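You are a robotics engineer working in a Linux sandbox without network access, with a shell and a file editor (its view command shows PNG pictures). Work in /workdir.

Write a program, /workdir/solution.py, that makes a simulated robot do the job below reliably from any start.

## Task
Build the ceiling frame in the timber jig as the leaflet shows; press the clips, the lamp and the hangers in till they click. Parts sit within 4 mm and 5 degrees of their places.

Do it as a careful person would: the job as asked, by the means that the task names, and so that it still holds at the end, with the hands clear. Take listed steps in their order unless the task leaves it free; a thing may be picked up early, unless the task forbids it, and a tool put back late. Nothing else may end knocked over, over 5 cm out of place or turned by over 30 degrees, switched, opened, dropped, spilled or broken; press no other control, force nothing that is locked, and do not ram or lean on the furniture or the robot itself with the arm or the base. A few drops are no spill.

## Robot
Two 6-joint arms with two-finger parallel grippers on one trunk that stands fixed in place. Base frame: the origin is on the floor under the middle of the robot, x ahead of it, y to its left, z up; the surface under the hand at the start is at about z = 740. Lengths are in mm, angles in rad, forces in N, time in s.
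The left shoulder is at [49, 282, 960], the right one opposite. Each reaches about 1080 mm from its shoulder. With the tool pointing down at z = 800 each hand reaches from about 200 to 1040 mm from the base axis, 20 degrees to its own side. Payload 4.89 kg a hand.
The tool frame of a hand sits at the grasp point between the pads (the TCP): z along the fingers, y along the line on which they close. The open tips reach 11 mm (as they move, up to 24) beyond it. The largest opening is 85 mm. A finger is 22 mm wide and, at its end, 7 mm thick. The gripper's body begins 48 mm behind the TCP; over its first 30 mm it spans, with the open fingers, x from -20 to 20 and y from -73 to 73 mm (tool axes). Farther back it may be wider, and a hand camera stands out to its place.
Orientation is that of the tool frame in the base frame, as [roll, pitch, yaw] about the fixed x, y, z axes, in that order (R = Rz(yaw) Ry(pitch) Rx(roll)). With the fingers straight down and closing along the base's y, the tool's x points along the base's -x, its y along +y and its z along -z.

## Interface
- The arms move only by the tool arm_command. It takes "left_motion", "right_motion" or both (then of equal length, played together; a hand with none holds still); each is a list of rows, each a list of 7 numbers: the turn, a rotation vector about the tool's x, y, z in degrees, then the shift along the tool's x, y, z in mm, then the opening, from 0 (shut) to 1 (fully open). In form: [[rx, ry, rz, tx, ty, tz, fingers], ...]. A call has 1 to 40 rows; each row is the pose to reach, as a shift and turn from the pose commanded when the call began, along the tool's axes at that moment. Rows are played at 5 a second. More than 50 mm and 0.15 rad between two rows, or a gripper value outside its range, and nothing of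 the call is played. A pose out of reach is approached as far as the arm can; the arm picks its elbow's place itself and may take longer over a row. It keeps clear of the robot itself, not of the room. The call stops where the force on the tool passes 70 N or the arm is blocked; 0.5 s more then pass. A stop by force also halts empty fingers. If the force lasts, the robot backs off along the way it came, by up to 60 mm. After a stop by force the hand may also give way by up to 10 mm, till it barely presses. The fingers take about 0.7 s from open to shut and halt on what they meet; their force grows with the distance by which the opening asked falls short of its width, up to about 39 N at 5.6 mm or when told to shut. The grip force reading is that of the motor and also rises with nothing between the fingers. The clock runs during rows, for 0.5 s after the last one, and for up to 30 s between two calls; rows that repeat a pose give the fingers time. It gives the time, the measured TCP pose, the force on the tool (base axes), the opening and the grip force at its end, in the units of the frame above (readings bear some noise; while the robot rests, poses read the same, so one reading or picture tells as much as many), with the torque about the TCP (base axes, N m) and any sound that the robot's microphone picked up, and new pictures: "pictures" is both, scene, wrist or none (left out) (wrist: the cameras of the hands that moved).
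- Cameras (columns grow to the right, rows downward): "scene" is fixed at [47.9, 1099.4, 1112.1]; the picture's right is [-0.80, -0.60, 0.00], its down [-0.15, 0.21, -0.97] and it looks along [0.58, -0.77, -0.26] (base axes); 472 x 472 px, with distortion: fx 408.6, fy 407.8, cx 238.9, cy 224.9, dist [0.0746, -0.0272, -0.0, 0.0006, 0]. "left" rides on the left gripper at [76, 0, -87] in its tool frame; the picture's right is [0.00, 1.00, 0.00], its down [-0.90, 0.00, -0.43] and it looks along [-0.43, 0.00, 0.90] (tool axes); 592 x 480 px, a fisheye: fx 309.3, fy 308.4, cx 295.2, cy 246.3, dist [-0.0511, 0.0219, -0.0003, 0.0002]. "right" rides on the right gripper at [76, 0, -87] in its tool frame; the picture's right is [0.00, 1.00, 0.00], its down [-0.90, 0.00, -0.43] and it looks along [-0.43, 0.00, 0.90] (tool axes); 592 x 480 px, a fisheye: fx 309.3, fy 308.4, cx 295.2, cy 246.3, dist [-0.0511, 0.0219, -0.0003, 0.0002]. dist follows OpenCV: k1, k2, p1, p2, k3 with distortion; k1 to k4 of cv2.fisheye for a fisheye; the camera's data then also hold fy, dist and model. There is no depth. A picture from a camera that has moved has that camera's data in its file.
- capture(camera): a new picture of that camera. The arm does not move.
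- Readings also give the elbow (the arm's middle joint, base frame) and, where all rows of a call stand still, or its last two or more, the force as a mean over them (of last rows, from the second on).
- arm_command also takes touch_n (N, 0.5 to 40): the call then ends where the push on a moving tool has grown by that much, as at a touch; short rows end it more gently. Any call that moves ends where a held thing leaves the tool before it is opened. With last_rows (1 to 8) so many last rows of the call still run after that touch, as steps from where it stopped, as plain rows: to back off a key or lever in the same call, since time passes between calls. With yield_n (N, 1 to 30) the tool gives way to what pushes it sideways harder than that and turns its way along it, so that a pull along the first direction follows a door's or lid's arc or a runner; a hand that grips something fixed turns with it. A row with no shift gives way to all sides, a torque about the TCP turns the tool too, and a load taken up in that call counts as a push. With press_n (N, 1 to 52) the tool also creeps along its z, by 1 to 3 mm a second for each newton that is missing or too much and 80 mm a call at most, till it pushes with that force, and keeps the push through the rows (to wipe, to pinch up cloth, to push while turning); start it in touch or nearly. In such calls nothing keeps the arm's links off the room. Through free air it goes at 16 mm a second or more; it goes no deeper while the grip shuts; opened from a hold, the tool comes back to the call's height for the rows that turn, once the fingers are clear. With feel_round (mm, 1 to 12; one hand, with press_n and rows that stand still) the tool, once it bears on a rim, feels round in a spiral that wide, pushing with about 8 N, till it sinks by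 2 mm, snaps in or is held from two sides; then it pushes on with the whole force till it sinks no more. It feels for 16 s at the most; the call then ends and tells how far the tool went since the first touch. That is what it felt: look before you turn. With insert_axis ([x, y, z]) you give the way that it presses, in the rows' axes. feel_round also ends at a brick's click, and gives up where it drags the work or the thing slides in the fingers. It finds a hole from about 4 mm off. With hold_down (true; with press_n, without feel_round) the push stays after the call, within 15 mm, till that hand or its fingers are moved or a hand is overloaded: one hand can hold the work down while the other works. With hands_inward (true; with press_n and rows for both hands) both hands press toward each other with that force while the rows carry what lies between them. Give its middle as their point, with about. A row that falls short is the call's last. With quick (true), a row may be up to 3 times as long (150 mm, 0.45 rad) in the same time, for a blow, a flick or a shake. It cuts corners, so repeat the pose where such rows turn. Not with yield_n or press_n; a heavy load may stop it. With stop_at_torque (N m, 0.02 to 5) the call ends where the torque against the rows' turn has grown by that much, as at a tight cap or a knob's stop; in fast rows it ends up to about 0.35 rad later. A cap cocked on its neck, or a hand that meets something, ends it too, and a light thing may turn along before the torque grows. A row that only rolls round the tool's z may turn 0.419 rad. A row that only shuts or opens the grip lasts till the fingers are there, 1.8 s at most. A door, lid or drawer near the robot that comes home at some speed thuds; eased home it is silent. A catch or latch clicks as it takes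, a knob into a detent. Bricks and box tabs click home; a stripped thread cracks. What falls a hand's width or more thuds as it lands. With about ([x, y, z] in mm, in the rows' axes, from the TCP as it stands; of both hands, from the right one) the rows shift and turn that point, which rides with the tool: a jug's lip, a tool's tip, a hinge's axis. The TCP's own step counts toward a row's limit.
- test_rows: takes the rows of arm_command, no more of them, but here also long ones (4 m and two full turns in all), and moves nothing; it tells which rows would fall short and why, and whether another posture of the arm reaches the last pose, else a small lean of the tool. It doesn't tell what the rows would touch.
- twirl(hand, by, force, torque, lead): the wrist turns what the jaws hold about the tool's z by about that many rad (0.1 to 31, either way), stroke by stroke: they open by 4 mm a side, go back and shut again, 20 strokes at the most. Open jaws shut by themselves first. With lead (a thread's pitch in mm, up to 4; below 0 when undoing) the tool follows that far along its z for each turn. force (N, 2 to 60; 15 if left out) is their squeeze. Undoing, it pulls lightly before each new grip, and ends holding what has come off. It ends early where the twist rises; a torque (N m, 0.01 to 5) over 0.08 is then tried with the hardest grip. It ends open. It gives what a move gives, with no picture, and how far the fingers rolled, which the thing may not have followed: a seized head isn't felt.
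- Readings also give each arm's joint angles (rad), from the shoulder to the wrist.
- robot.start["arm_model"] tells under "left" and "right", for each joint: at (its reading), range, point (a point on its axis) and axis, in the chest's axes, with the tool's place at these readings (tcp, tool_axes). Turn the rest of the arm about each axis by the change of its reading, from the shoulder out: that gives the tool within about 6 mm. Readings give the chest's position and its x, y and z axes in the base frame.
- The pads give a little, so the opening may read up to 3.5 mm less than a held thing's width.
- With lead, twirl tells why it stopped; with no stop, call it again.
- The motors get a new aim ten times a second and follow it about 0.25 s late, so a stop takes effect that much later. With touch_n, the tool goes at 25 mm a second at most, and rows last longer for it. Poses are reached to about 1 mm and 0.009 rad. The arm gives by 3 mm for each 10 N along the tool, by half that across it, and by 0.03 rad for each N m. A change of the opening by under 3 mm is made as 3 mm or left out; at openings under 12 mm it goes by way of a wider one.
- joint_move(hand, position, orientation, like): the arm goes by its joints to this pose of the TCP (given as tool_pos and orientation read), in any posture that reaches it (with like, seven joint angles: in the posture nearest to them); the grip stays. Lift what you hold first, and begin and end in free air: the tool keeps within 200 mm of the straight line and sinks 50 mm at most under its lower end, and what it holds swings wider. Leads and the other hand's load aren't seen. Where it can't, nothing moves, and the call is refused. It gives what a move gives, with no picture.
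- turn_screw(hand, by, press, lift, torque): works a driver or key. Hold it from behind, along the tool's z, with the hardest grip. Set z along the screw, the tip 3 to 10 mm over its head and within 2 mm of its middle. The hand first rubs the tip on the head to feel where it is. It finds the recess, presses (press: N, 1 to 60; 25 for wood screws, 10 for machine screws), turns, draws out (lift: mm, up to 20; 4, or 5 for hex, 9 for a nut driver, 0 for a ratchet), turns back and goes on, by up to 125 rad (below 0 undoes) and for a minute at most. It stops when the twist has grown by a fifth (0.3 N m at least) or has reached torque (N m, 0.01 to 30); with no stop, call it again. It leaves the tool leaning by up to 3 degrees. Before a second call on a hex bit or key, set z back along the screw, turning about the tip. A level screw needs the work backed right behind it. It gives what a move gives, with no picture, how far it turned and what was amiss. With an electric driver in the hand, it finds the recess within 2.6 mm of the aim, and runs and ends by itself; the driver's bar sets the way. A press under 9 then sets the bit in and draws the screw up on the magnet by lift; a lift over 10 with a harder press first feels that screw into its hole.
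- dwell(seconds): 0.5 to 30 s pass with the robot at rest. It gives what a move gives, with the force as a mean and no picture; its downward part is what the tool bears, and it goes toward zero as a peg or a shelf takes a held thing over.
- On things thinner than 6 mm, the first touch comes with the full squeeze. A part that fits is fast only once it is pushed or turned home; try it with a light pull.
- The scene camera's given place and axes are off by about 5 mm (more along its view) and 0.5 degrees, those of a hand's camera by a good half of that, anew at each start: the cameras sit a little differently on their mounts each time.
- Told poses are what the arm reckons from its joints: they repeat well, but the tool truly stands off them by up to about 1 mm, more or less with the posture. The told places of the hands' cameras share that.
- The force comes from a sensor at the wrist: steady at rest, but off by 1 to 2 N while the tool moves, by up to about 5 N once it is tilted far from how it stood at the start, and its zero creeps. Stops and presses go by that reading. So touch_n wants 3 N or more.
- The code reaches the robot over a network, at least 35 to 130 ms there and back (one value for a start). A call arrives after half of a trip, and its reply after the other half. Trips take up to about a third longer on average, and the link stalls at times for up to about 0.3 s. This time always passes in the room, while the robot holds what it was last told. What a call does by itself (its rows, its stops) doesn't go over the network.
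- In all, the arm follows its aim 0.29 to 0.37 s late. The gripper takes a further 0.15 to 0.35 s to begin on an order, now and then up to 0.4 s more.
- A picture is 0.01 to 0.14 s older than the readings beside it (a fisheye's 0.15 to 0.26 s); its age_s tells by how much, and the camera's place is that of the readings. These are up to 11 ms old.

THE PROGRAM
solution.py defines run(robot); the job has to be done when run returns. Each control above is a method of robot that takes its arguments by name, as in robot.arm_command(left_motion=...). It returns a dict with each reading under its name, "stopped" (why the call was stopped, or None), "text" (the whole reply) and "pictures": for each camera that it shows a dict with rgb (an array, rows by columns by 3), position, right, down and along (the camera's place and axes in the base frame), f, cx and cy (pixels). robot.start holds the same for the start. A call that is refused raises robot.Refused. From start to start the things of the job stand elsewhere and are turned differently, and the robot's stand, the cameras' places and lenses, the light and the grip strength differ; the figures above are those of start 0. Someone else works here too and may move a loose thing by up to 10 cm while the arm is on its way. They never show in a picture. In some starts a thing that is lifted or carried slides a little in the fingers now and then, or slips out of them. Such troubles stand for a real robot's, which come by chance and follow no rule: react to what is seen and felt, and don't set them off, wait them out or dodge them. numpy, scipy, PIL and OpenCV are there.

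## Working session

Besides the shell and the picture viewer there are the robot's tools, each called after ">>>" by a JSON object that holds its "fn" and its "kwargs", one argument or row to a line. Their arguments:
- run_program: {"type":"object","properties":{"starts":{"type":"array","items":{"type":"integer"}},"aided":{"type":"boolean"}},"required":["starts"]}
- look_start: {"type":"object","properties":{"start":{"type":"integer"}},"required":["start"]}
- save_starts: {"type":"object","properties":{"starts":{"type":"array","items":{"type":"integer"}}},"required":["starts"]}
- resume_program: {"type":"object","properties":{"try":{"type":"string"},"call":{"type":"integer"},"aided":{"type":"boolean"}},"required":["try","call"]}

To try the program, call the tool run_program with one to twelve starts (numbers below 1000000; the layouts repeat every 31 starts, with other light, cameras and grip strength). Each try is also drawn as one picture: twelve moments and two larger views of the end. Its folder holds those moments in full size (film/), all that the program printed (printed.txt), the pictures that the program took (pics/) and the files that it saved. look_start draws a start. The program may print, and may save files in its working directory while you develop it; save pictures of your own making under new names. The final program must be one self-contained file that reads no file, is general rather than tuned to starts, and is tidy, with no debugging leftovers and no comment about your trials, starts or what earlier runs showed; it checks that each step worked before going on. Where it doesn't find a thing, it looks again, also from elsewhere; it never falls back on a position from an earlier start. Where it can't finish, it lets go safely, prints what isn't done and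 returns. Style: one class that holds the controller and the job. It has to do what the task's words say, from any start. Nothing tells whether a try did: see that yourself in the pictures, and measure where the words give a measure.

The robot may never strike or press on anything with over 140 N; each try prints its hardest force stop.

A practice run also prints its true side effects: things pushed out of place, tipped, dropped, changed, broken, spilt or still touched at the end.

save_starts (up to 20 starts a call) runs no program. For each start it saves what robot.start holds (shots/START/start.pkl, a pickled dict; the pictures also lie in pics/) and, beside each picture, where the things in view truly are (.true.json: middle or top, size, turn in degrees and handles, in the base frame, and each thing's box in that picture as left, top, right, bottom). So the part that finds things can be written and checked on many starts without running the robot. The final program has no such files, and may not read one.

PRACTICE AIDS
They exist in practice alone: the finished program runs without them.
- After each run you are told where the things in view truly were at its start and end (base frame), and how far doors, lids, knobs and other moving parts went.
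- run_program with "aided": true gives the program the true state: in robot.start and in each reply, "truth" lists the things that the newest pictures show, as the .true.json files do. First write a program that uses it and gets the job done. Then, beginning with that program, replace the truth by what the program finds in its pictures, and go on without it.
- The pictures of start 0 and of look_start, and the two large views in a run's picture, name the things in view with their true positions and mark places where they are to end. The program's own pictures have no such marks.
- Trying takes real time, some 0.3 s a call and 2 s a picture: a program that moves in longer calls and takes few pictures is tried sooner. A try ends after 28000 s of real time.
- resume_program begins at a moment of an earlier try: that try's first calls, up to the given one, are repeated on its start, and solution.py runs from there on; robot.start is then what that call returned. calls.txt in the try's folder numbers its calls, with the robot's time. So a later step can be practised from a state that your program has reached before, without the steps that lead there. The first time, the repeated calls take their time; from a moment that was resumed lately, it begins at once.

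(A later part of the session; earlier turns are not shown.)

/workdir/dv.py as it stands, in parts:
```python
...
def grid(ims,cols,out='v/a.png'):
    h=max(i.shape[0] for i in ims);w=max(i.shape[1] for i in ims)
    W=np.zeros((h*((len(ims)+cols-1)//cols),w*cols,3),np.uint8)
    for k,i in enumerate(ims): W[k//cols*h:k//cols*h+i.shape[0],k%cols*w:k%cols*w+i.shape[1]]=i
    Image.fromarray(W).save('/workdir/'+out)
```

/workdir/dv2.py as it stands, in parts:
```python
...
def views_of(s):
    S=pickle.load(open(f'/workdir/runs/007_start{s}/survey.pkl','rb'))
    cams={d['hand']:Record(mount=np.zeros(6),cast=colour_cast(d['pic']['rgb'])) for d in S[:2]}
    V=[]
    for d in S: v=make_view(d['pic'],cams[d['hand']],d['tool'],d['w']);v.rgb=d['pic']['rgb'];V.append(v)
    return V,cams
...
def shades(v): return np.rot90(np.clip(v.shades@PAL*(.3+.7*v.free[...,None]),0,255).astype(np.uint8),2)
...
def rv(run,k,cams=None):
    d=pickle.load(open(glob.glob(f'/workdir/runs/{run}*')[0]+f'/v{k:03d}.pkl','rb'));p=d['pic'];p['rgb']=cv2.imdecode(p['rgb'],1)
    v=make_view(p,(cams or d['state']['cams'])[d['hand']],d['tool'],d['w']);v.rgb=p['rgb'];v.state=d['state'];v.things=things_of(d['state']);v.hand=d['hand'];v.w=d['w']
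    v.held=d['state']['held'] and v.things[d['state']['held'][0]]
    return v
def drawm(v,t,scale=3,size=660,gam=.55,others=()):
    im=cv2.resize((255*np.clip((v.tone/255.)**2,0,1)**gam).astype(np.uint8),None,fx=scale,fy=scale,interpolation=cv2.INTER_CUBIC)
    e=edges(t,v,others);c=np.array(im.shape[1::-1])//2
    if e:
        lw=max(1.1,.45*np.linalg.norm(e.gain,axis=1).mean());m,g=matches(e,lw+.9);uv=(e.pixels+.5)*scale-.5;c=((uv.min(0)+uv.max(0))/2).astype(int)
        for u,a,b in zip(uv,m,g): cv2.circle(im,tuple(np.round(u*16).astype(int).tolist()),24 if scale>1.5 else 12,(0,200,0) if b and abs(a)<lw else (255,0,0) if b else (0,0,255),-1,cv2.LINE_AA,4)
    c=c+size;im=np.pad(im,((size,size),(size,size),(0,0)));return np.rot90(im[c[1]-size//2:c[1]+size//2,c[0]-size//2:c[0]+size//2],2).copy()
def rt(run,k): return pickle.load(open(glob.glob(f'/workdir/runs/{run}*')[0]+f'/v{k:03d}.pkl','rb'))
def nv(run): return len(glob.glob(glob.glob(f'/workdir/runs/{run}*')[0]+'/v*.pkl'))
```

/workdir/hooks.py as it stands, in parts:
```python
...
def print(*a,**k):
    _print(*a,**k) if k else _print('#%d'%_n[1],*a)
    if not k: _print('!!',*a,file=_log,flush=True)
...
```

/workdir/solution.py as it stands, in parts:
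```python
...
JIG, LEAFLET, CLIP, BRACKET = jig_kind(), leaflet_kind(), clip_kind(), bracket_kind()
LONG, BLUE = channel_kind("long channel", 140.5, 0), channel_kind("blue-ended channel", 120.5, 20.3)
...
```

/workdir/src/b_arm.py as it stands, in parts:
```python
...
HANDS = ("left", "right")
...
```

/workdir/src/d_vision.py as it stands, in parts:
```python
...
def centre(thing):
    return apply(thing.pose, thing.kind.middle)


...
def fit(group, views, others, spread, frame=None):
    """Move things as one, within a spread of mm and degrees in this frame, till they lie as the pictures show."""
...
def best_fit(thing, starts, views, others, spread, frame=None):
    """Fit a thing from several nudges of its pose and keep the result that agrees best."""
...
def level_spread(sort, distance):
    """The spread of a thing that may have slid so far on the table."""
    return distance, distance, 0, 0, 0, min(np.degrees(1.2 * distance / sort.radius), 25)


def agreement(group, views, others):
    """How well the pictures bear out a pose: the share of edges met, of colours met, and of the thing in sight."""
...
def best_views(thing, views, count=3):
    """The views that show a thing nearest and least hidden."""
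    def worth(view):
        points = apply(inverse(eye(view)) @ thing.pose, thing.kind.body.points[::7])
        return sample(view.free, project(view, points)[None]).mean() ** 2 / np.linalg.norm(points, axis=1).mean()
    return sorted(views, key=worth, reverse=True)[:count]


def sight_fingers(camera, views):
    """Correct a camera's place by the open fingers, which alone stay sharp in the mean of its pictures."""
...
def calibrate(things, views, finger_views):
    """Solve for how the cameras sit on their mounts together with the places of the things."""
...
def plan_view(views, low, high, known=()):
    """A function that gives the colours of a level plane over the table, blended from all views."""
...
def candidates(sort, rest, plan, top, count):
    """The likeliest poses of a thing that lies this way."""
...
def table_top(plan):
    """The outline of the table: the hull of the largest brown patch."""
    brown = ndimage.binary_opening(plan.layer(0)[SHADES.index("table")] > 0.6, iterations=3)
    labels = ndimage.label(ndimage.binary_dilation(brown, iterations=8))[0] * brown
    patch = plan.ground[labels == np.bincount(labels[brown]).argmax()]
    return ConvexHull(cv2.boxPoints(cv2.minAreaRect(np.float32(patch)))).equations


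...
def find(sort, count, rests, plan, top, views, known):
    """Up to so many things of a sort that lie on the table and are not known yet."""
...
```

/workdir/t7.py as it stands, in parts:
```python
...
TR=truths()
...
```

```bash
cd /workdir && cat hooks.py mk.py dv2.py t34.py t11.py t14.py; cat lg.py sh.py sm.py held.py; ls runs
```

```text
# ---- dev hooks
import pickle as _pk, traceback as _tb, copy as _cp
np.set_printoptions(precision=1,suppress=True,linewidth=200)
_F=FrameBuilder;_log=open('log.txt','w');_n=[0,0]
def _w(*a): print(*[round(float(x),2) if isinstance(x,(float,np.floating)) else x for x in a],file=_log,flush=True)
_F.note=lambda s,*a:_w('   *',*a)
_KN={id(k):k.name for k in (JIG,LEAFLET,LONG,BLUE,CLIP,BRACKET,LAMP,HANGER)}
def _state(s):
    return dict(things=[(t.kind.name,t.pose,t.place) for t in s.things],top=s.top,cams=_cp.deepcopy(s.cameras),jaws=dict(s.jaws),
      held=s.held and ([t is s.held.part for t in s.things].index(True),s.held.offset))
class _R:
    def __init__(s,r): s.r=r;s.start=r.start;s.Refused=r.Refused;s.b=None
    def arm_command(s,**k):
        h='left' if 'left_motion' in k else 'right';rows=k[h+'_motion'];_n[1]+=1
        r=s.r.arm_command(**k)
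        ex={a:b for a,b in r.items() if not a.startswith(('left','right','chest','stopped')) and a not in('text','pictures','truth','stopped','time')}
        _w(f'  #{_n[1]} t{r["time"]:.0f}',h[0],len(rows),{a:b for a,b in k.items() if 'motion' not in a} or '',np.array(r[h+'_tool_pos']),'F',np.array(r[h+'_ft_force']),'w',r[h+'_grip_width'],(r['stopped'] or '').replace('the force on the tool changed by as much as was asked','touch').replace('stopped in ','').split(';')[0][:70],ex or '')
        return r
    def capture(s,camera):
        r=s.r.capture(camera=camera);_n[1]+=1;s.b.truth=r.get('truth');p=dict(r['pictures'][camera]);p['rgb']=cv2.imencode('.png',p['rgb'])[1]
        _pk.dump(dict(pic=p,hand=camera,tool=s.b.tool(camera),w=s.b.width(camera),state=_state(s.b),call=_n[1],truth=s.b.truth),open(f'v{_n[0]:03d}.pkl','wb'));_w(f'  #{_n[1]} pic',_n[0]);_n[0]+=1
        return r
def _wrap(name,show):
    f=getattr(_F,name)
    def g(s,*a,**k):
        r=f(s,*a,**k);show(s,r,*a);return r
    setattr(_F,name,g)
def _tilt(T): return round(np.degrees(np.arccos(np.clip(-T[2,2],-1,1))))
def _chosen(s,p,step,place,*a):
    _pk.dump(_state(s),open(f'state{_n[1]:03d}.pkl','wb'))
    _w('==',step.kind.name,place[:2,3],p and f'{"direct" if p.direct else "RELAY"} {p.hand} cost {p.cost:.1f} from {centre(p.part)} to {p.end[:3,3]} tilt {_tilt(p.part.pose@p.grasp.pose)},{_tilt(p.end@p.grasp.pose)}')
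_wrap('choose',_chosen)
def _inhand(s,r,h,v):
    p=s.held.part;T=[t for t in s.truth or [] if t['name']==p.kind.name]
    if T:
        t=min(T,key=lambda t:np.linalg.norm(t['centre']-centre(p)));R=s.tool(h)
        _w('     HELD true',apply(inverse(R),t['centre']),'mine',apply(inverse(R),centre(p)),'tilt',t['tilt'],round(np.degrees(np.arccos(p.pose[2,2].clip(-1,1)))),'yaw',t['yaw'],round(np.degrees(np.arctan2(p.pose[1,0],p.pose[0,0]))))
_wrap('fit_in_hand',_inhand)
_wrap('relocate',lambda s,r,h,p:_w('   relocated',centre(p),p.pose[2,:3]))
_wrap('survey',lambda s,r:_w('   survey',len(r),[(t.kind.name[:4],centre(t).round().tolist()) for t in s.things if t.place is None]))
_wrap('find_all',lambda s,r:[_w('mount',h,np.array2string(c.mount,precision=2)) for h,c in s.cameras.items()]+[_w(t.kind.name,centre(t),t.score) for t in s.things])
_fit=fit
def fit(group,views,others,spread,frame=None):
    thing=group[0];P=thing.pose;F=level_frame(thing) if frame is None else frame;r=_fit(group,views,others,spread,frame)
    if len(views)==1: _w('     fit',thing.kind.name[:6],as_nudge(inverse(F)@thing.pose@inverse(P)@F),'e%.2f c%.2f sh%.2f'%(r.edges,r.colours,r.share))
    return r
_print=print
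def print(*a,**k):
    _print(*a,**k) if k else _print('#%d'%_n[1],*a)
    if not k: _print('!!',*a,file=_log,flush=True)
def run(robot):
    r=_R(robot)
    if RESUME: r.start=dict(r.start,pictures={h:dict(rgb=np.full((9,9,3),100,np.uint8)) for h in HANDS})
    b=r.b=_F(r)
    try:
        if RESUME:
            st=_pk.load(open(RESUME,'rb'));K={k.name:k for k in (JIG,LEAFLET,LONG,BLUE,CLIP,BRACKET,LAMP,HANGER)};_n[1]=int(RESUME[-7:-4])
            b.things=[Record(kind=K[n],pose=p,place=pl,score=1.) for n,p,pl in st['things']];b.jig=b.things[0];b.top=st['top'];b.cameras=st['cams'];b.jaws=st['jaws']
            b.find_all=lambda:None;f=b.fill
            b.fill=lambda step,place:any(t.kind is step.kind and t.place is not None and np.abs(t.place-place)[:3,3].max()<5 for t in b.things) or f(step,place)
        b.build()
    except Exception: print(_tb.format_exc()[-900:])
import glob,sys
s=''.join(open(f).read() for f in sorted(glob.glob('/workdir/src/[a-z]_*.py')))
if len(sys.argv)>1: s+='\nRESUME=%r\n'%(sys.argv[2] if len(sys.argv)>2 else None)+open('/workdir/hooks.py').read()
open('/workdir/solution.py','w').write(s)
import glob,pickle,sys,re,ast,time
for f in sorted(glob.glob('/workdir/src/[a-e]_*.py')): exec(compile(open(f).read(),f,'exec'))
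from dv import grid,mkview
from t7 import TR,SV,LEAF,survey
np.set_printoptions(precision=2,suppress=True,linewidth=220)
def views_of(s):
    S=pickle.load(open(f'/workdir/runs/007_start{s}/survey.pkl','rb'))
    cams={d['hand']:Record(mount=np.zeros(6),cast=colour_cast(d['pic']['rgb'])) for d in S[:2]}
    V=[]
    for d in S: v=make_view(d['pic'],cams[d['hand']],d['tool'],d['w']);v.rgb=d['pic']['rgb'];V.append(v)
    return V,cams
def draw(v,things,scale=1,others=None,size=None,gam=.8):
    im=cv2.resize((255*np.clip((v.tone/255.)**2,0,1)**gam).astype(np.uint8),None,fx=scale,fy=scale,interpolation=cv2.INTER_CUBIC);c=None
    for t in things:
        e=edges(t,v,things if others is None else others)
        if e:
            uv=(e.pixels+.5)*scale-.5
            if c is None: c=((uv.min(0)+uv.max(0))/2).astype(int)
            for u in uv: cv2.circle(im,tuple(np.round(u*16).astype(int).tolist()),10 if scale<1.5 else 16,(255,0,0),-1,cv2.LINE_AA,4)
    if size:
        c=(np.array(im.shape[1::-1])//2 if c is None else c)+size;im=np.pad(im,((size,size),(size,size),(0,0)));im=im[c[1]-size//2:c[1]+size//2,c[0]-size//2:c[0]+size//2]
    return np.rot90(im,2).copy()
PAL=np.array([(255,220,0),(0,60,255),(0,255,0),(110,130,150),(145,125,105),(255,0,255),(150,80,0),(0,90,60),(30,0,0),(0,0,0)])
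def shades(v): return np.rot90(np.clip(v.shades@PAL*(.3+.7*v.free[...,None]),0,255).astype(np.uint8),2)
def tool_of(p):
    z=np.array([-.43,0,.9]);z=unit(z);M=shift(76,0,-87);M[:3,:3]=np.array([[0,1,0],np.cross(z,[0,1,0]),z]).T
    return mkview(p).told@inverse(M)
KINDS={k.name:k for k in (JIG,LEAFLET,LONG,BLUE,CLIP,BRACKET,LAMP,HANGER)}
def things_of(st): return [Record(kind=KINDS[n],pose=p,place=pl) for n,p,pl in st['things']]
def rv(run,k,cams=None):
    d=pickle.load(open(glob.glob(f'/workdir/runs/{run}*')[0]+f'/v{k:03d}.pkl','rb'));p=d['pic'];p['rgb']=cv2.imdecode(p['rgb'],1)
    v=make_view(p,(cams or d['state']['cams'])[d['hand']],d['tool'],d['w']);v.rgb=p['rgb'];v.state=d['state'];v.things=things_of(d['state']);v.hand=d['hand'];v.w=d['w']
    v.held=d['state']['held'] and v.things[d['state']['held'][0]]
    return v
def drawm(v,t,scale=3,size=660,gam=.55,others=()):
    im=cv2.resize((255*np.clip((v.tone/255.)**2,0,1)**gam).astype(np.uint8),None,fx=scale,fy=scale,interpolation=cv2.INTER_CUBIC)
    e=edges(t,v,others);c=np.array(im.shape[1::-1])//2
    if e:
        lw=max(1.1,.45*np.linalg.norm(e.gain,axis=1).mean());m,g=matches(e,lw+.9);uv=(e.pixels+.5)*scale-.5;c=((uv.min(0)+uv.max(0))/2).astype(int)
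        for u,a,b in zip(uv,m,g): cv2.circle(im,tuple(np.round(u*16).astype(int).tolist()),24 if scale>1.5 else 12,(0,200,0) if b and abs(a)<lw else (255,0,0) if b else (0,0,255),-1,cv2.LINE_AA,4)
    c=c+size;im=np.pad(im,((size,size),(size,size),(0,0)));return np.rot90(im[c[1]-size//2:c[1]+size//2,c[0]-size//2:c[0]+size//2],2).copy()
def rt(run,k): return pickle.load(open(glob.glob(f'/workdir/runs/{run}*')[0]+f'/v{k:03d}.pkl','rb'))
def nv(run): return len(glob.glob(glob.glob(f'/workdir/runs/{run}*')[0]+'/v*.pkl'))
from dv2 import *
import os
def inhand(t,v,pads):
    P=t.pose;down=-pads[2,:3]
    def attempt(starts,spread):
        R=[]
        for s in starts:
            t.pose=P;move([t],pads,s);fit([t],[v],[],spread,pads);e=fit([t],[v],[],(2,1.5,2,1.5,2,1.5),pads).edges
            d=as_nudge(inverse(pads)@t.pose@inverse(P)@pads);R.append((e-.003*(np.linalg.norm(d[:3])+np.linalg.norm(d[3:])),e,t.pose))
        return R
    R=attempt([(*(down*d),0,a,0) for d,a in((0,0),(3,0),(6,0),(9,0),(4,5),(4,-5))],(4,3,4,1.5,4,2));w=0
    if max(r[1] for r in R)<.55:
        R+=attempt([(x,0,z,0,a,0) for x,z in((0,0),(0,-8),(0,8),(8,0),(-8,0)) for a in(-16,-8,0,8,16)],(5,3,5,1.5,5,2));w=1
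    R.sort(key=lambda r:-r[0]);t.pose=R[0][2]
    alt=max([r[1] for r in R if sum(apart(r[2],t.pose))>4]+[0])
    return R[0][1],alt,w
for run in sys.argv[1:]:
  last=None
  for k in range(8,nv(run)):
    v=rv(run,k)
    if not v.held: last=None;continue
    t=v.held;tr=rt(run,k)['truth'];q=min([x for x in tr if x['name']==t.kind.name],key=lambda x:np.linalg.norm(x['centre']-centre(t)))
    true=apply(inverse(v.tool),q['centre'])
    if last is None: off=v.state['held'][1];bias=apply(off,t.kind.middle)-true;prev=true
    last=1;pads=v.tool@shift(z=tip_reach(v.w)-BITE);t.pose=v.tool@off;t0=time.time();e,alt,w=inhand(t,v,pads);off=inverse(v.tool)@t.pose
    err=apply(off,t.kind.middle)-true-bias;dt=np.degrees(np.arccos(t.pose[2,2].clip(-1,1)))-q['tilt']
    if np.abs(err).max()>2.2 or abs(dt)>2 or e<.6 or e-alt<.08 or np.abs(true-prev).max()>2.8: print(run[-7:],k,t.kind.name[:6],'moved',(true-prev).round(),'err',err.round(1),'dtilt %.0f'%dt,'e%.2f alt%.2f'%(e,alt),'W'*w,'%.1fs'%(time.time()-t0))
    prev=true
from dv2 import *
LEAF.update({1:(1033,104,-83)})
for a in sys.argv[1:]:
    t0=time.time()
    if '_' in a:
        s=int(a.split('start')[1])%31;V=[rv(a,k) for k in range(8)];c={h:Record(mount=np.zeros(6)) for h in HANDS}
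        for v in V: v.camera=c[v.hand]
    else: s=int(a);V,c=views_of(s)
    FV=[sight_fingers(m,V) for m in c.values()];m1=[m.mount[:3].copy() for m in c.values()]
    plan=plan_view(V,(250,-800),(1500,1000));top=table_top(plan);known=[];o=[]
    for K in SORTS: known+=find(K,K.count,K.rests[:1],plan,top,V,known)
    calibrate([t for t in known if t.kind not in(LEAFLET,LAMP)],V,FV);E=[]
    for t in known:
        K=t.kind;tr=[(c_,y) for n,c_,y,_ in TR[s] if n==K.name]+([(np.array(LEAF[s]),LEAF[s][2])] if K is LEAFLET and s in LEAF else [])
        p=centre(t);yaw=np.degrees(np.arctan2(t.pose[1,0],t.pose[0,0]));bad=False
        if tr:
            c_,y=min(tr,key=lambda a:np.linalg.norm(a[0][:2]-p[:2]));bad=np.linalg.norm(p[:2]-c_[:2])>6 or (K not in(LAMP,HANGER) and abs((yaw-y+90)%180-90)>2)
            if K in(CLIP,LONG,BLUE): E.append(p[:2]-c_[:2])
        if bad or t.score<.42: o.append(K.name[:3]+'%.0f'%(100*t.score)+('!(%.0f,%.0f)'%(*(p-c_)[:2],) if bad else ''))
    if len(known)<14: o.append('MISSING')
    print(a,'%.0fs'%(time.time()-t0),*o,*[m.mount for m in c.values()],np.sqrt(np.mean(np.square(E))).round(1));pickle.dump([(t.kind.name,t.pose) for t in known],open(f'v/found{s}.pkl','wb'))
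from dv2 import *
KINDS={k.name:k for k in (JIG,LEAFLET,LONG,BLUE,CLIP,BRACKET,LAMP,HANGER)}
print({k.name:len(k.grasps) for k in KINDS.values()})
def tilt(T): return round(np.degrees(np.arccos(-T[2,2])))
for s in map(int,sys.argv[1:]):
    th=[Record(kind=KINDS[n],pose=p,place=None) for n,p in pickle.load(open(f'v/found{s}.pkl','rb'))];J=th[0].pose
    top=np.array([[-1,0,J[0,3]-216],[1,0,-J[0,3]-484],[0,1,-J[1,3]-650],[0,-1,J[1,3]-650]]);o=[];t0=time.time()
    for st in STEPS:
        for pl in st.places:
            seat=J@pl;P=[t for t in th if t.kind is st.kind and t.place is None]
            pls=[p for p in (transfer(t,t.pose,seat@st.kind.twins,th) for t in P) if p];tag=''
            if not pls: pls=[p for p in (relay(t,seat,th,top) for t in P) if p];tag='R'
            if not pls: o.append(st.kind.name[:3]+':FAIL'+str(centre(P[0]).round()));P[0].pose=seat;P[0].place=pl;continue
            p=min(pls,key=lambda p:p.cost);o.append(f'{st.kind.name[:2]}:{tag}{p.hand[0]}{p.cost:.0f}/{tilt(p.part.pose@p.grasp.pose)},{tilt(p.end@p.grasp.pose)}');p.part.pose=seat;p.part.place=pl
    print(s,'%.0fs'%(time.time()-t0),*o)
import sys,re,glob
f=glob.glob(f'/workdir/runs/{sys.argv[1]}*/log.txt')[0];a,b=int(sys.argv[2]),int(sys.argv[3]);n=0;brief=len(sys.argv)>4
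for l in open(f):
    m=re.match(r'\s+#(\d+)',l)
    if m: n=int(m[1])
    if a<=n<=b and not(brief and m and 'pic' not in l and 'row' not in l and 'heard' not in l):
        l=re.sub(r'\s+',' ',l).replace("{'touch_n': ",'T').replace('}','').replace('[ ','[').replace(' ]',']').replace('-0. ','0 ').replace('0. ','0 ').replace(' (left hand)','').replace(' (right hand)','').replace("{'heard': ",'')
        print(l.strip()[:170])
from dv2 import *
run=sys.argv[1];ims=[]
for k in sys.argv[3:]:
    v=rv(run,int(k.rstrip('n')));im=draw(v,[] if k[-1]=='n' else [t for t in v.things if t.kind is not LEAFLET],float(sys.argv[2]),gam=.7);cv2.putText(im,k,(5,25),0,.8,(255,255,0),2);ims.append(im)
grid(ims,min(len(ims),3 if float(sys.argv[2])<1.2 else 2))
from dv2 import *
ims=[]
for a in sys.argv[3:]:
    run,k=a.split(':');v=rv(run,int(k));sc=float(sys.argv[1]);im=drawm(v,v.held,sc,int(sys.argv[2]),.7);cv2.putText(im,a[4:],(5,25),0,.8,(255,255,0),2);ims.append(im)
grid(ims,3)
import sys,re,glob,numpy as np
for run in sys.argv[1:]:
    f=glob.glob(f'/workdir/runs/{run}*/log.txt')[0];print('=====',run);cur=None;n=0;first=None
    for l in open(f):
        m=re.match(r'\s+#(\d+)',l)
        if m: n=int(m[1])
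        if l.startswith('=='): cur=l[3:10];first=None
        if l.startswith('!!'): print(n,l.strip()[:90])
        m=re.search(r'HELD true \[(.*?)\] mine \[(.*?)\] tilt (\S+) (\S+) yaw (\S+) (\S+)',l)
        if m:
            a,b=[np.array(m[i].split(),float) for i in (1,2)];t=float(m[3]),float(m[4]);dy=(float(m[5])-float(m[6])+90)%180-90
            if first is None: first=a
            if np.abs(a-b).max()>2.2 or np.abs(a-first).max()>2.8 or abs(t[0]-t[1])>2.5: print(n,cur,'moved',(a-first).round(1),'err',(b-a).round(1),'tilt',t,'dyaw',dy)
            first=a
003_start10
004_start0
005_start0
006_start0
007_start0
007_start12
007_start16
007_start17
007_start19
007_start2
007_start23
007_start24
007_start26
007_start27
007_start5
007_start8
008_start12
009_start12
010_start12
011_start0
011_start1
011_start2
011_start5
012_start3
012_start4
013_start10
013_start4
013_start6
013_start7
013_start8
013_start9
```

```bash
cd /workdir && export OMP_NUM_THREADS=1 OPENBLAS_NUM_THREADS=1 && python t11.py 013_start6 013_start7 2>&1 | tail -5; cat dims2.py | head -70; cat t7.py | head -30
```

```text
013_start6 13s MISSING [ 0.96  3.39  5.33  0.41 -0.04  0.15] [ 0.65  3.16 -0.13  0.16  0.16  0.44] 0.9
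013_start7 12s MISSING [ 1.27 -0.04  0.2   0.49  0.24  0.17] [-2.49  3.28 -2.84  0.09  0.27 -0.05] 1.0
from dv2 import *
import dims as D
def longc(d):
    t,w,h=d['t'],d['w'],d['h'];xs=(-d['L'],d['L'])
    return dict(steel=[box(xs,(-w,w),(0,t))]+mirrored(box(xs,(w-t,w),(t,h-t)),'y')+mirrored(box(xs,(w-d['lip'],w),(h-t,h)),'y'))
def jig(d): return dict(wood=D.jig(d)['wood'])
def hanger(d):
    a=d['a']
    foot=prism('x',(-d['fa'],d['fa']),[(s*y,z) for s in(1,-1) for y,z in((d['f0'],0),(d['f1'],d['fz']),(d['f1'],d['z0']))])
    ring=apply(shift(0,0,d['ez'])@turn('x',90),barrel([(d['eo'],-1),(d['eo'],1)],14))
    return dict(black=[foot],steel=[box((-a,a),(-d['pw'],d['pw']),(d['z0'],d['z1'])),box((-a,a),(-d['b'],d['b']),(d['z2'],d['z3']))]+mirrored(box((-a,a),(d['g'],d['b']),(d['z1'],d['z2'])),'y')+[barrel([(d['rr'],d['z3']),(d['rr'],d['ez']-d['eo'])],14),ring],
        green=[box((-d['ga'],d['ga']),(-d['g'],d['g']),(d['z1'],d['z2']))])
M={'jig':[jig,dict(board=12.3,low=26,high=52.6,ch=3,cz=6,bx=136.2,by=156.2,p=31,o=41,le=141,leo=153,be=121,beo=133,ls=124,bs=104,br=4.6,bz=13,box=124,boy=140)],
 'long channel':[longc,dict(t=.8,w=30,h=27,lip=5.8,L=140)],'blue-ended channel':[D.blue,dict(t=.8,w=30,h=27,lip=5.8,e=20,L=120)],
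 'cross clip':[D.clip,dict(a=32.9,b=26.8,h=40,t=.9,s=11.2,b2=23,s2=5.5,b3=18.3)],
 'lamp bracket':[D.bracket,dict(a=40,b=50,z0=10,z1=11.5,la=36,lb0=47.5,lb=49.5,ri=23.4,ro=27.3,h=26)],
 'spot lamp':[D.lamp,dict(r0=19.2,r=22.6,z0=3.5,z1=35.5,rf=26.3,z2=39.5,rb=21.8,h=69)],
 'ceiling hanger':[hanger,dict(a=16,fa=16,f0=19.2,f1=23.3,fz=7,z0=14,z1=16.5,pw=28,b=16.1,g=14.6,z2=50.8,z3=52.8,ga=15.9,rr=2,ez=110.7,eo=9.5)]}
def load(run,ks):
    V=[rv(run,k) for k in ks];cams=V[-1].state['cams'];objs={};obs=[]
    final=V[-1].things
    for v in V:
        v.camera=cams[v.hand];v.own=np.zeros(6);v.base=v.told.copy();T=v.things or V[8].things;v.objs=[]
        for i,t in enumerate(T):
            if t.kind is LEAFLET: continue
            if t is v.held: key=(i,'held',id(v))
            elif t.place is not None or t.kind is JIG: key=(i,'seat')
            elif t.kind is LAMP: key=(i,id(v))
            else: key=(i,round(t.pose[0,3]/25),round(t.pose[1,3]/25))
            if key not in objs:
                o=objs[key]=Record(kind=t.kind,pose=t.pose.copy(),key=key,dof=np.array([1,1,1,1,1,1.]) if (key[1] in('held','seat') and t.kind is not JIG) or t.kind is LAMP else np.array([1,1,1e-5,1e-5,1e-5,1]))
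                if key[1]=='seat' and t.kind is not JIG: o.pose=V[8].things[0].pose@t.place
                elif key[1]=='held': fit([o],[v],[],(5,1,5,1,6,1),v.tool)
                elif t.kind is not JIG: fit([o],best_views(o,[v]+([] if t.kind is LAMP else V[:8])),[],(4,4,0,0,0,8))
            v.objs.append(objs[key])
    return V,cams,list(objs.values())
def adjust(sets,wins=(3,2.5,2,1.8,1.5,1.5),free=True):
    names=[(n,k) for n in M for k in M[n][1]];d0={n:dict(M[n][1]) for n in M}
    for w in wins:
        J={}
        for n,(b,d) in M.items():
            body=KINDS[n].body=shape(3.5,**b(d));a,c,wt=D.bary(body);C=body.corners;J[n]=[cKDTree(body.points),{}]
            for k in d:
                dC=(D.edgepts(b,{**d,k:d[k]+.01})-C)/.01;J[n][1][k]=dC[a]*(1-wt)+dC[c]*wt
        cams=[c for s in sets for c in s[1].values()];V=[v for s in sets for v in s[0]];O=[o for s in sets for o in s[2]]
        ix={id(x):len(names)+6*i for i,x in enumerate(cams+V+O)};N=len(names)+6*len(ix)
        prior=np.r_[np.full(len(names),.5 if free else 1e-5),np.tile([3,3,3,.4,.4,.4],len(cams)),np.tile([.3,.3,.3,.04,.04,.04],len(V)),np.concatenate([o.dof*2 for o in O])]
        pull=np.r_[[d0[n][k]-M[n][1][k] for n,k in names],-np.concatenate([c.mount for c in cams]),-np.concatenate([v.own for v in V]),np.zeros(6*len(O))]
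        blocks=[]
        for v in V:
            for o in v.objs:
                e=edges(o,v,v.objs)
                if not e or np.linalg.norm(e.points-eye(v)[:3,3],axis=1).mean()>420: continue
                m,g=matches(e,w);i=J[o.kind.name][0].query(apply(inverse(o.pose),e.points))[1];gl=e.gain@o.pose[:3,:3]
                ks=list(M[o.kind.name][1]);sc=-slopes(e,eye(v))
                A=np.c_[np.array([(J[o.kind.name][1][k][i]*gl).sum(1) for k in ks]).T,sc,sc,slopes(e,shift(*centre(o)))]
                cols=np.r_[[names.index((o.kind.name,k)) for k in ks],ix[id(v.camera)]+np.arange(6),ix[id(v)]+np.arange(6),ix[id(o)]+np.arange(6)]
                blocks.append((A[g],m[g],cols))
        x=np.zeros(N)
        for wd in (1,.6,.4,.4):
            H=np.diag(prior**-2.);r=pull*prior**-2.
            for A,m,c in blocks:
                W=A.T/(1+((m-A@x[c])/wd)**2)*.5;H[np.ix_(c,c)]+=W@A;r[c]+=W@m
            x=np.linalg.solve(H,r)
        print(w,'med',np.median(np.abs(np.concatenate([m-A@x[c] for A,m,c in blocks]))))
        for (n,k),s in zip(names,x): M[n][1][k]+=s
        for n,k,lo in (('long channel','t',.5),('blue-ended channel','t',.5),('cross clip','t',.5)): M[n][1][k]=max(M[n][1][k],lo)
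        for c in cams: c.mount=c.mount+x[ix[id(c)]:][:6]
        for v in V: v.own=v.own+x[ix[id(v)]:][:6];v.told=v.base@nudge(v.own)
        for o in O: move([o],shift(*centre(o)),x[ix[id(o)]:][:6])
from dv import *
import re,ast
def truths():
    out={}
    for l in open('/workdir/summ.txt'):
        if l.startswith('=='): s=int(l.split()[1]);out[s]=[]
        else:
            m=re.match(r'\s+(.*?) (\[.*?\]) (\[.*?\]) (\S+) (\S+)',l);out[s].append((m[1],np.array(ast.literal_eval(m[2])),float(m[4]),float(m[5])))
    return out
TR=truths()
SV=[0,2,5,8,12,16,17,19,23,24,26,27]
def survey(s):
    V=[]
    for d in pickle.load(open(f'/workdir/runs/007_start{s}/survey.pkl','rb')):
        v=mkview(d['pic']);v.hand=d['hand'];v.tool=d['tool'];V.append(v)
    return V
if __name__=='__main__':
  for s in SV[:6]:
    print('==',s)
    for v in survey(s)[2:8]:
        def col(P):
            c=apply(inverse(v.pose),P);uv=project(v,c);ok=(uv[:,1]<280)&(uv[:,1]>5)&(np.abs(uv[:,0]-296)<230)
            return np.median(sample(v.rgb,uv[ok][None])[0],axis=0) if ok.sum()>3 else np.full(3,np.nan)
        g=np.array([(x,y,740) for x in range(520,1000,10) for y in range(-450,650,10)])
        o={}
        for n,c,yaw,t in TR[s]:
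            T=shift(c[0],c[1],740)@turn('z',yaw)
            for k,P in {'cross clip':[('Y',box((-20,0,20),(-20,0,20),(40,)))],'lamp bracket':[('W',box((-35,35),(-40,0,40),(11,)))],'blue-ended channel':[('B',box((-110,110),(-10,0,10),(1,))),('S',box((-50,0,50),(-5,0,5),(1,)))],'long channel':[('S',box((-50,0,50),(-5,0,5),(1,)))]}.get(n,[]): o.setdefault(k,[]).append(apply(T,P))
        print(v.hand[0],'T',col(g),*[f'{k} {col(np.vstack(P))}' for k,P in sorted(o.items()) if not np.isnan(col(np.vstack(P))[0])])
LEAF={0:(873,173,-89),2:(1107,102,-93),5:(964,208,-88),12:(1076,33,-94),16:(1068,147,-86),17:(969,175,-97),23:(1098,82,-81),24:(1101,172,-78),26:(1053,221,-88),27:(1081,134,-101)}
```

```bash
cd /workdir && cat > t40.py <<'E'
from dv2 import *
ims=[]
for run in ('013_start6','013_start7'):
    for k in (0,2,3,6):
        v=rv(run,k);ims.append(cv2.resize(np.rot90(v.rgb,2),None,fx=.7,fy=.7))
    for k in (0,2,3,6):
        v=rv(run,k);ims.append(cv2.resize(shades(v),None,fx=.7,fy=.7))
    print([c.cast for c in v.state['cams'].values()])
grid(ims,4)
E
python t40.py
```

```text
[array([0.03, 0.03]), array([0.13, 0.01])]
[array([-0.03,  0.02]), array([ 0.05, -0.02])]
```

View /workdir/v/a.png

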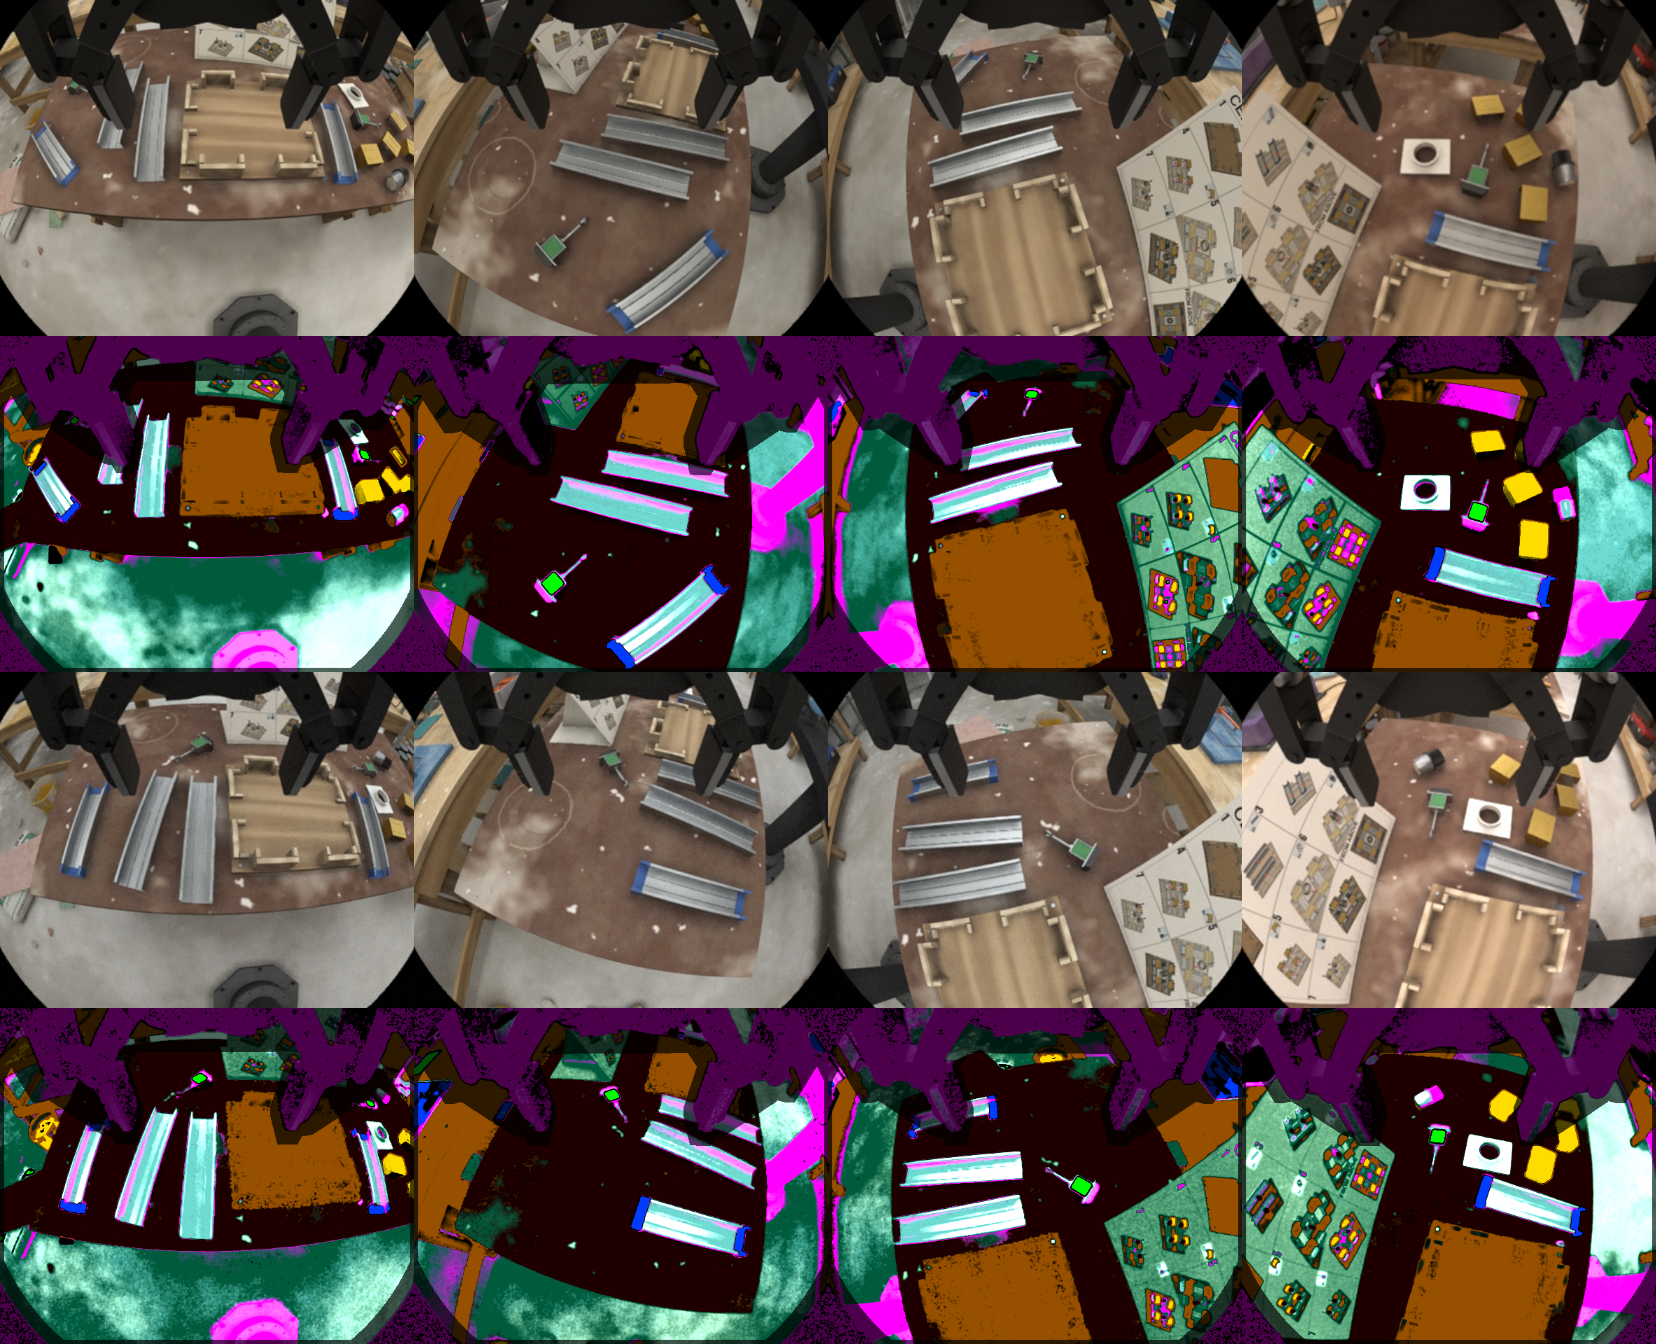

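```bash
cd /workdir && export OMP_NUM_THREADS=1 OPENBLAS_NUM_THREADS=1 && cat > t41.py <<'E'
from dv2 import *
for a in sys.argv[1:]:
    if '_' in a:
        s=int(a.split('start')[1])%31;V=[rv(a,k) for k in range(8)];c={h:Record(mount=np.zeros(6)) for h in HANDS}
        for v in V: v.camera=c[v.hand]
    else: s=int(a);V,c=views_of(s)
    FV=[sight_fingers(m,V) for m in c.values()]
    plan=plan_view(V,(250,-800),(1500,1000));top=table_top(plan);known=[]
    print(a,[m.mount[:3] for m in c.values()])
    for K in (JIG,LEAFLET,BLUE):
        for l,p in candidates(K,K.rests[0],plan,top,K.count+1):
            t=Record(kind=K,pose=p,place=None);c0=centre(t);s_=fit([t],best_views(t,V),known,level_spread(K,12))
            print('  ',K.name[:5],c0[:2],centre(t)[:2].round(),'like %.2f e%.2f c%.2f sh%.2f'%(l,s_.edges,s_.colours,s_.share))
        known+=find(K,K.count,K.rests[:1],plan,top,V,known)
    print([(n[:4],c_[:2]) for n,c_,y,_ in TR[s] if n[:3] in('jig','blu')])
E
python t41.py 013_start6 013_start7
```

```text
013_start6 [array([0.75, 2.72, 5.67]), array([0.52, 2.87, 0.05])]
   jig [742. 152.] [736. 150.] like 0.74 e0.60 c0.87 sh0.87
   jig [722. 108.] [736.  97.] like 0.62 e0.19 c0.53 sh0.85
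   jig [722. 108.] [721. 105.] like 0.47 e0.16 c0.53 sh0.89
   leafl [1062.  132.] [1065.  133.] like 0.54 e0.38 c0.63 sh0.47
   leafl [1050.   68.] [1057.   70.] like 0.52 e0.41 c0.76 sh0.45
   blue- [674. 656.] [677. 659.] like 0.77 e0.70 c0.70 sh1.00
   blue- [702. -72.] [704. -72.] like 0.72 e0.84 c0.79 sh1.00
   blue- [646. 620.] [645. 620.] like 0.41 e0.48 c0.16 sh1.00
[('blue', array([674., 660.])), ('blue', array([702., -70.]))]
013_start7 [array([ 1.55, -0.9 ,  0.76]), array([-1.95,  3.4 , -3.54])]
   jig [694.  48.] [687.  49.] like 0.83 e0.68 c0.82 sh0.87
   jig [670.   8.] [667.  -2.] like 0.60 e0.20 c0.38 sh0.90
   jig [670.   8.] [677.  16.] like 0.47 e0.21 c0.47 sh0.95
   leafl [1018.   88.] [1019.   94.] like 0.54 e0.33 c0.55 sh0.41
   leafl [1026.   28.] [1026.   27.] like 0.54 e0.29 c0.63 sh0.39
   blue- [650. 536.] [654. 537.] like 0.70 e0.68 c0.76 sh1.00
   blue- [ 634. -176.] [ 633. -175.] like 0.68 e0.63 c0.73 sh1.00
   blue- [606. 268.] [595. 267.] like 0.41 e0.57 c0.18 sh1.00
[('blue', array([ 632., -175.])), ('blue', array([651., 540.]))]
```

```bash
cd /workdir && export OMP_NUM_THREADS=1 OPENBLAS_NUM_THREADS=1 && cat > t42.py <<'E'
from dv2 import *
ims=[]
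for a in sys.argv[1:]:
    if '_' in a:
        s=int(a.split('start')[1])%31;V=[rv(a,k) for k in range(8)];c={h:Record(mount=np.zeros(6)) for h in HANDS}
        for v in V: v.camera=c[v.hand]
    else: s=int(a);V,c=views_of(s)
    FV=[sight_fingers(m,V) for m in c.values()]
    plan=plan_view(V,(250,-800),(1500,1000));top=table_top(plan);known=[]
    for K in (JIG,BLUE,LONG,CLIP): known+=find(K,K.count,K.rests[:1],plan,top,V,known)
    calibrate(known,V,FV);K=LEAFLET
    print(a,len(known),['%.2f'%agreement([t],best_views(t,V),known).edges for t in known])
    for l,p in candidates(K,K.rests[0],plan,top,K.count+1)[:1]:
        t=Record(kind=K,pose=p,place=None);c0=centre(t);s_=fit([t],best_views(t,V),known,level_spread(K,12))
        print('  ',K.name[:5],c0[:2],centre(t)[:2].round(),'like %.2f e%.2f c%.2f sh%.2f'%(l,s_.edges,s_.colours,s_.share))
        s_=best_fit(t,[(x,0,0,0,0,0) for x in range(-242,243,22)],best_views(t,V,4),known,level_spread(K,12))
        print('  ',centre(t)[:2].round(),'like %.2f e%.2f c%.2f sh%.2f'%(l,s_.edges,s_.colours,s_.share))
        for v in best_views(t,V,3): ims.append(drawm(v,t,1,560,.8,known))
grid(ims,3)
E
python t42.py 013_start6 013_start7
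```

```text
013_start6 8 ['0.72', '0.95', '0.76', '0.78', '0.92', '0.87', '0.93', '0.92']
   leafl [1062.  132.] [1066.  134.] like 0.54 e0.51 c0.72 sh0.47
   [1060.   70.] like 0.54 e0.67 c0.89 sh0.45
013_start7 8 ['0.72', '0.88', '0.74', '0.87', '0.94', '0.97', '0.95', '0.91']
   leafl [1022.   32.] [1024.   32.] like 0.56 e0.32 c0.68 sh0.40
   [1028.   -6.] like 0.56 e0.77 c1.01 sh0.36
```

View /workdir/v/a.png

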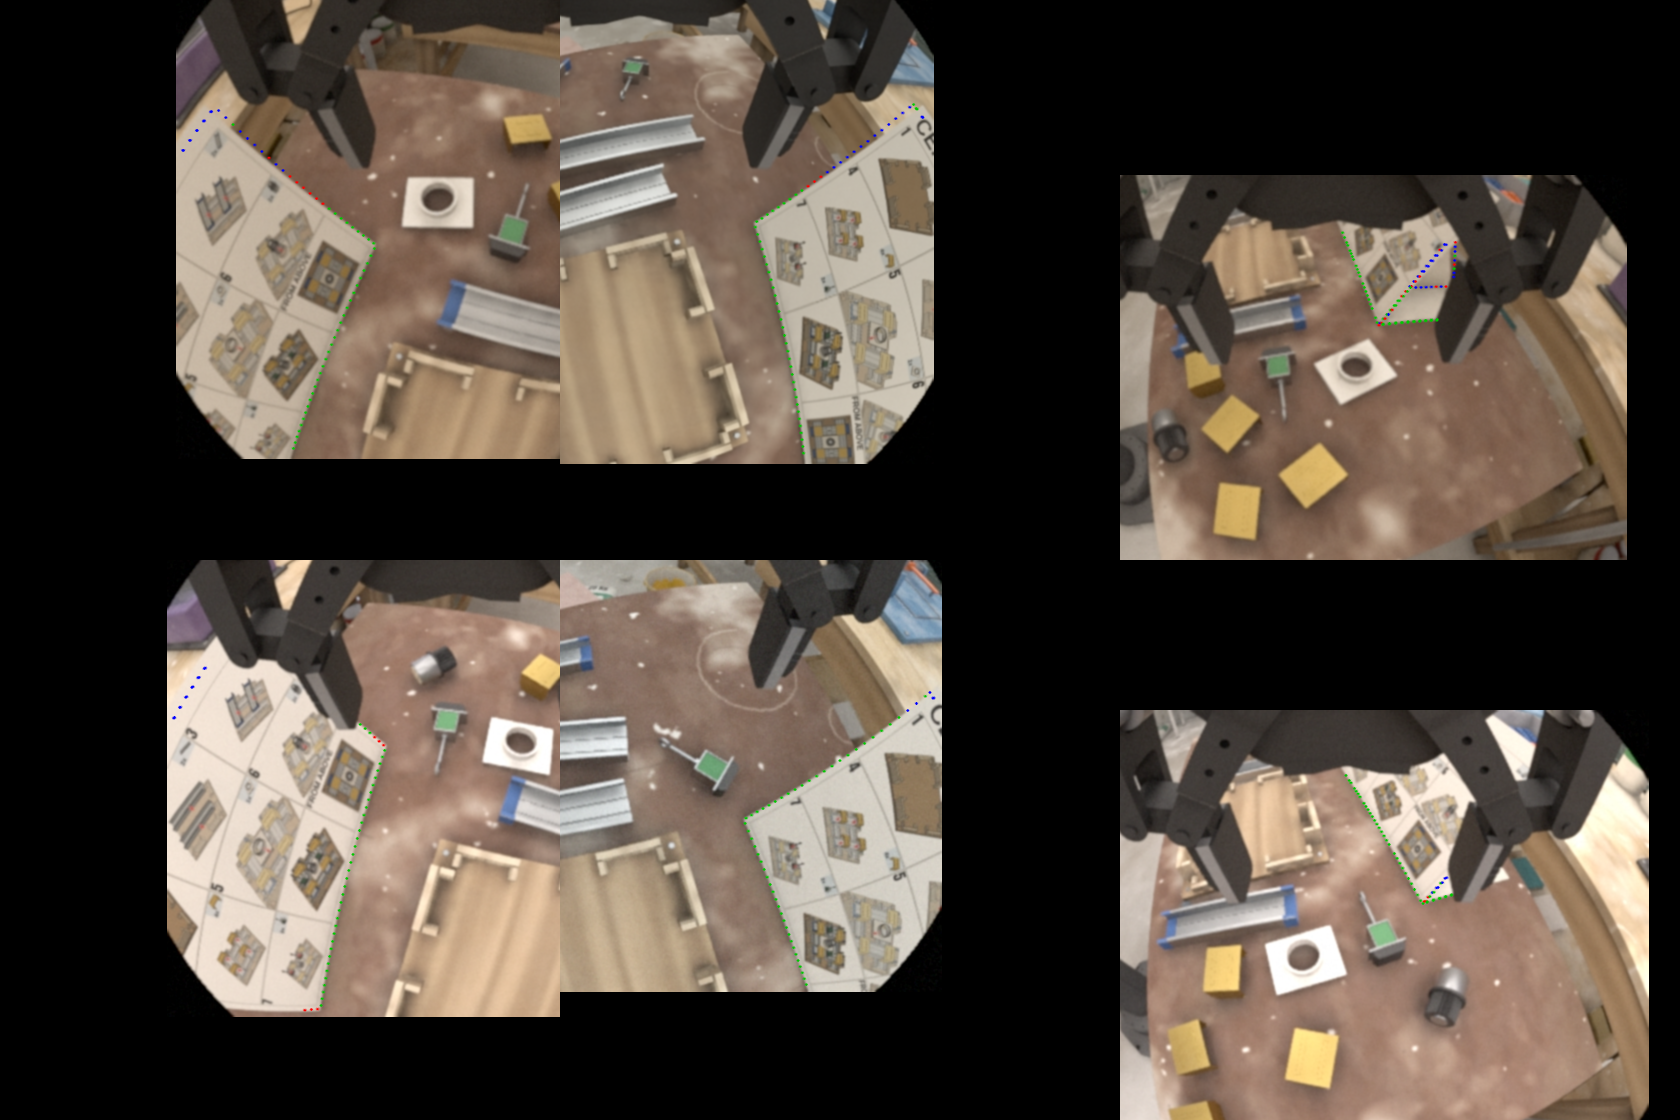

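```bash
cd /workdir && export OMP_NUM_THREADS=1 OPENBLAS_NUM_THREADS=1 && cat > t43.py <<'E'
from dv2 import *
for run in ('013_start4','013_start8','013_start9','013_start10','012_start4','012_start3','011_start0','011_start1','011_start2','011_start5'):
    o=[]
    for k in range(8,nv(run)):
        d=rt(run,k);h=d['state']['held']
        if h and d['state']['things'][h[0]][0] in('ceiling hanger','spot lamp','lamp bracket'): o.append(d['state']['things'][h[0]][0].split()[1][0]+str(k))
    print(run,*o)
E
python t43.py; python sm.py 2.2 550 013_start4:48 013_start4:52 013_start4:56 013_start8:49 013_start9:50 013_start4:60 2>&1 | tail -1
```

```text
013_start4 b44 b48 b49 l58 l59 h62 h63 h66 h67
013_start8 b45 b46 l52 l53 h56 h57 h58 h59 h60 h61 h62 h63 h67 h68 h69 h70 h71 h72 h73 h77 h78 h79 h80 h81 h82 h83 h87 h88 h89 h90 h91 h92 h93
013_start9 b67 b68 l71 l72 h75 h79 h80 h82 h83 h84
013_start10 b46 b47 b48 b49 b50 b51 b52 b53
012_start4
012_start3 b58 b59 l62 l63 l64
011_start0
011_start1
011_start2
011_start5
AttributeError: 'NoneType' object has no attribute 'kind'
```

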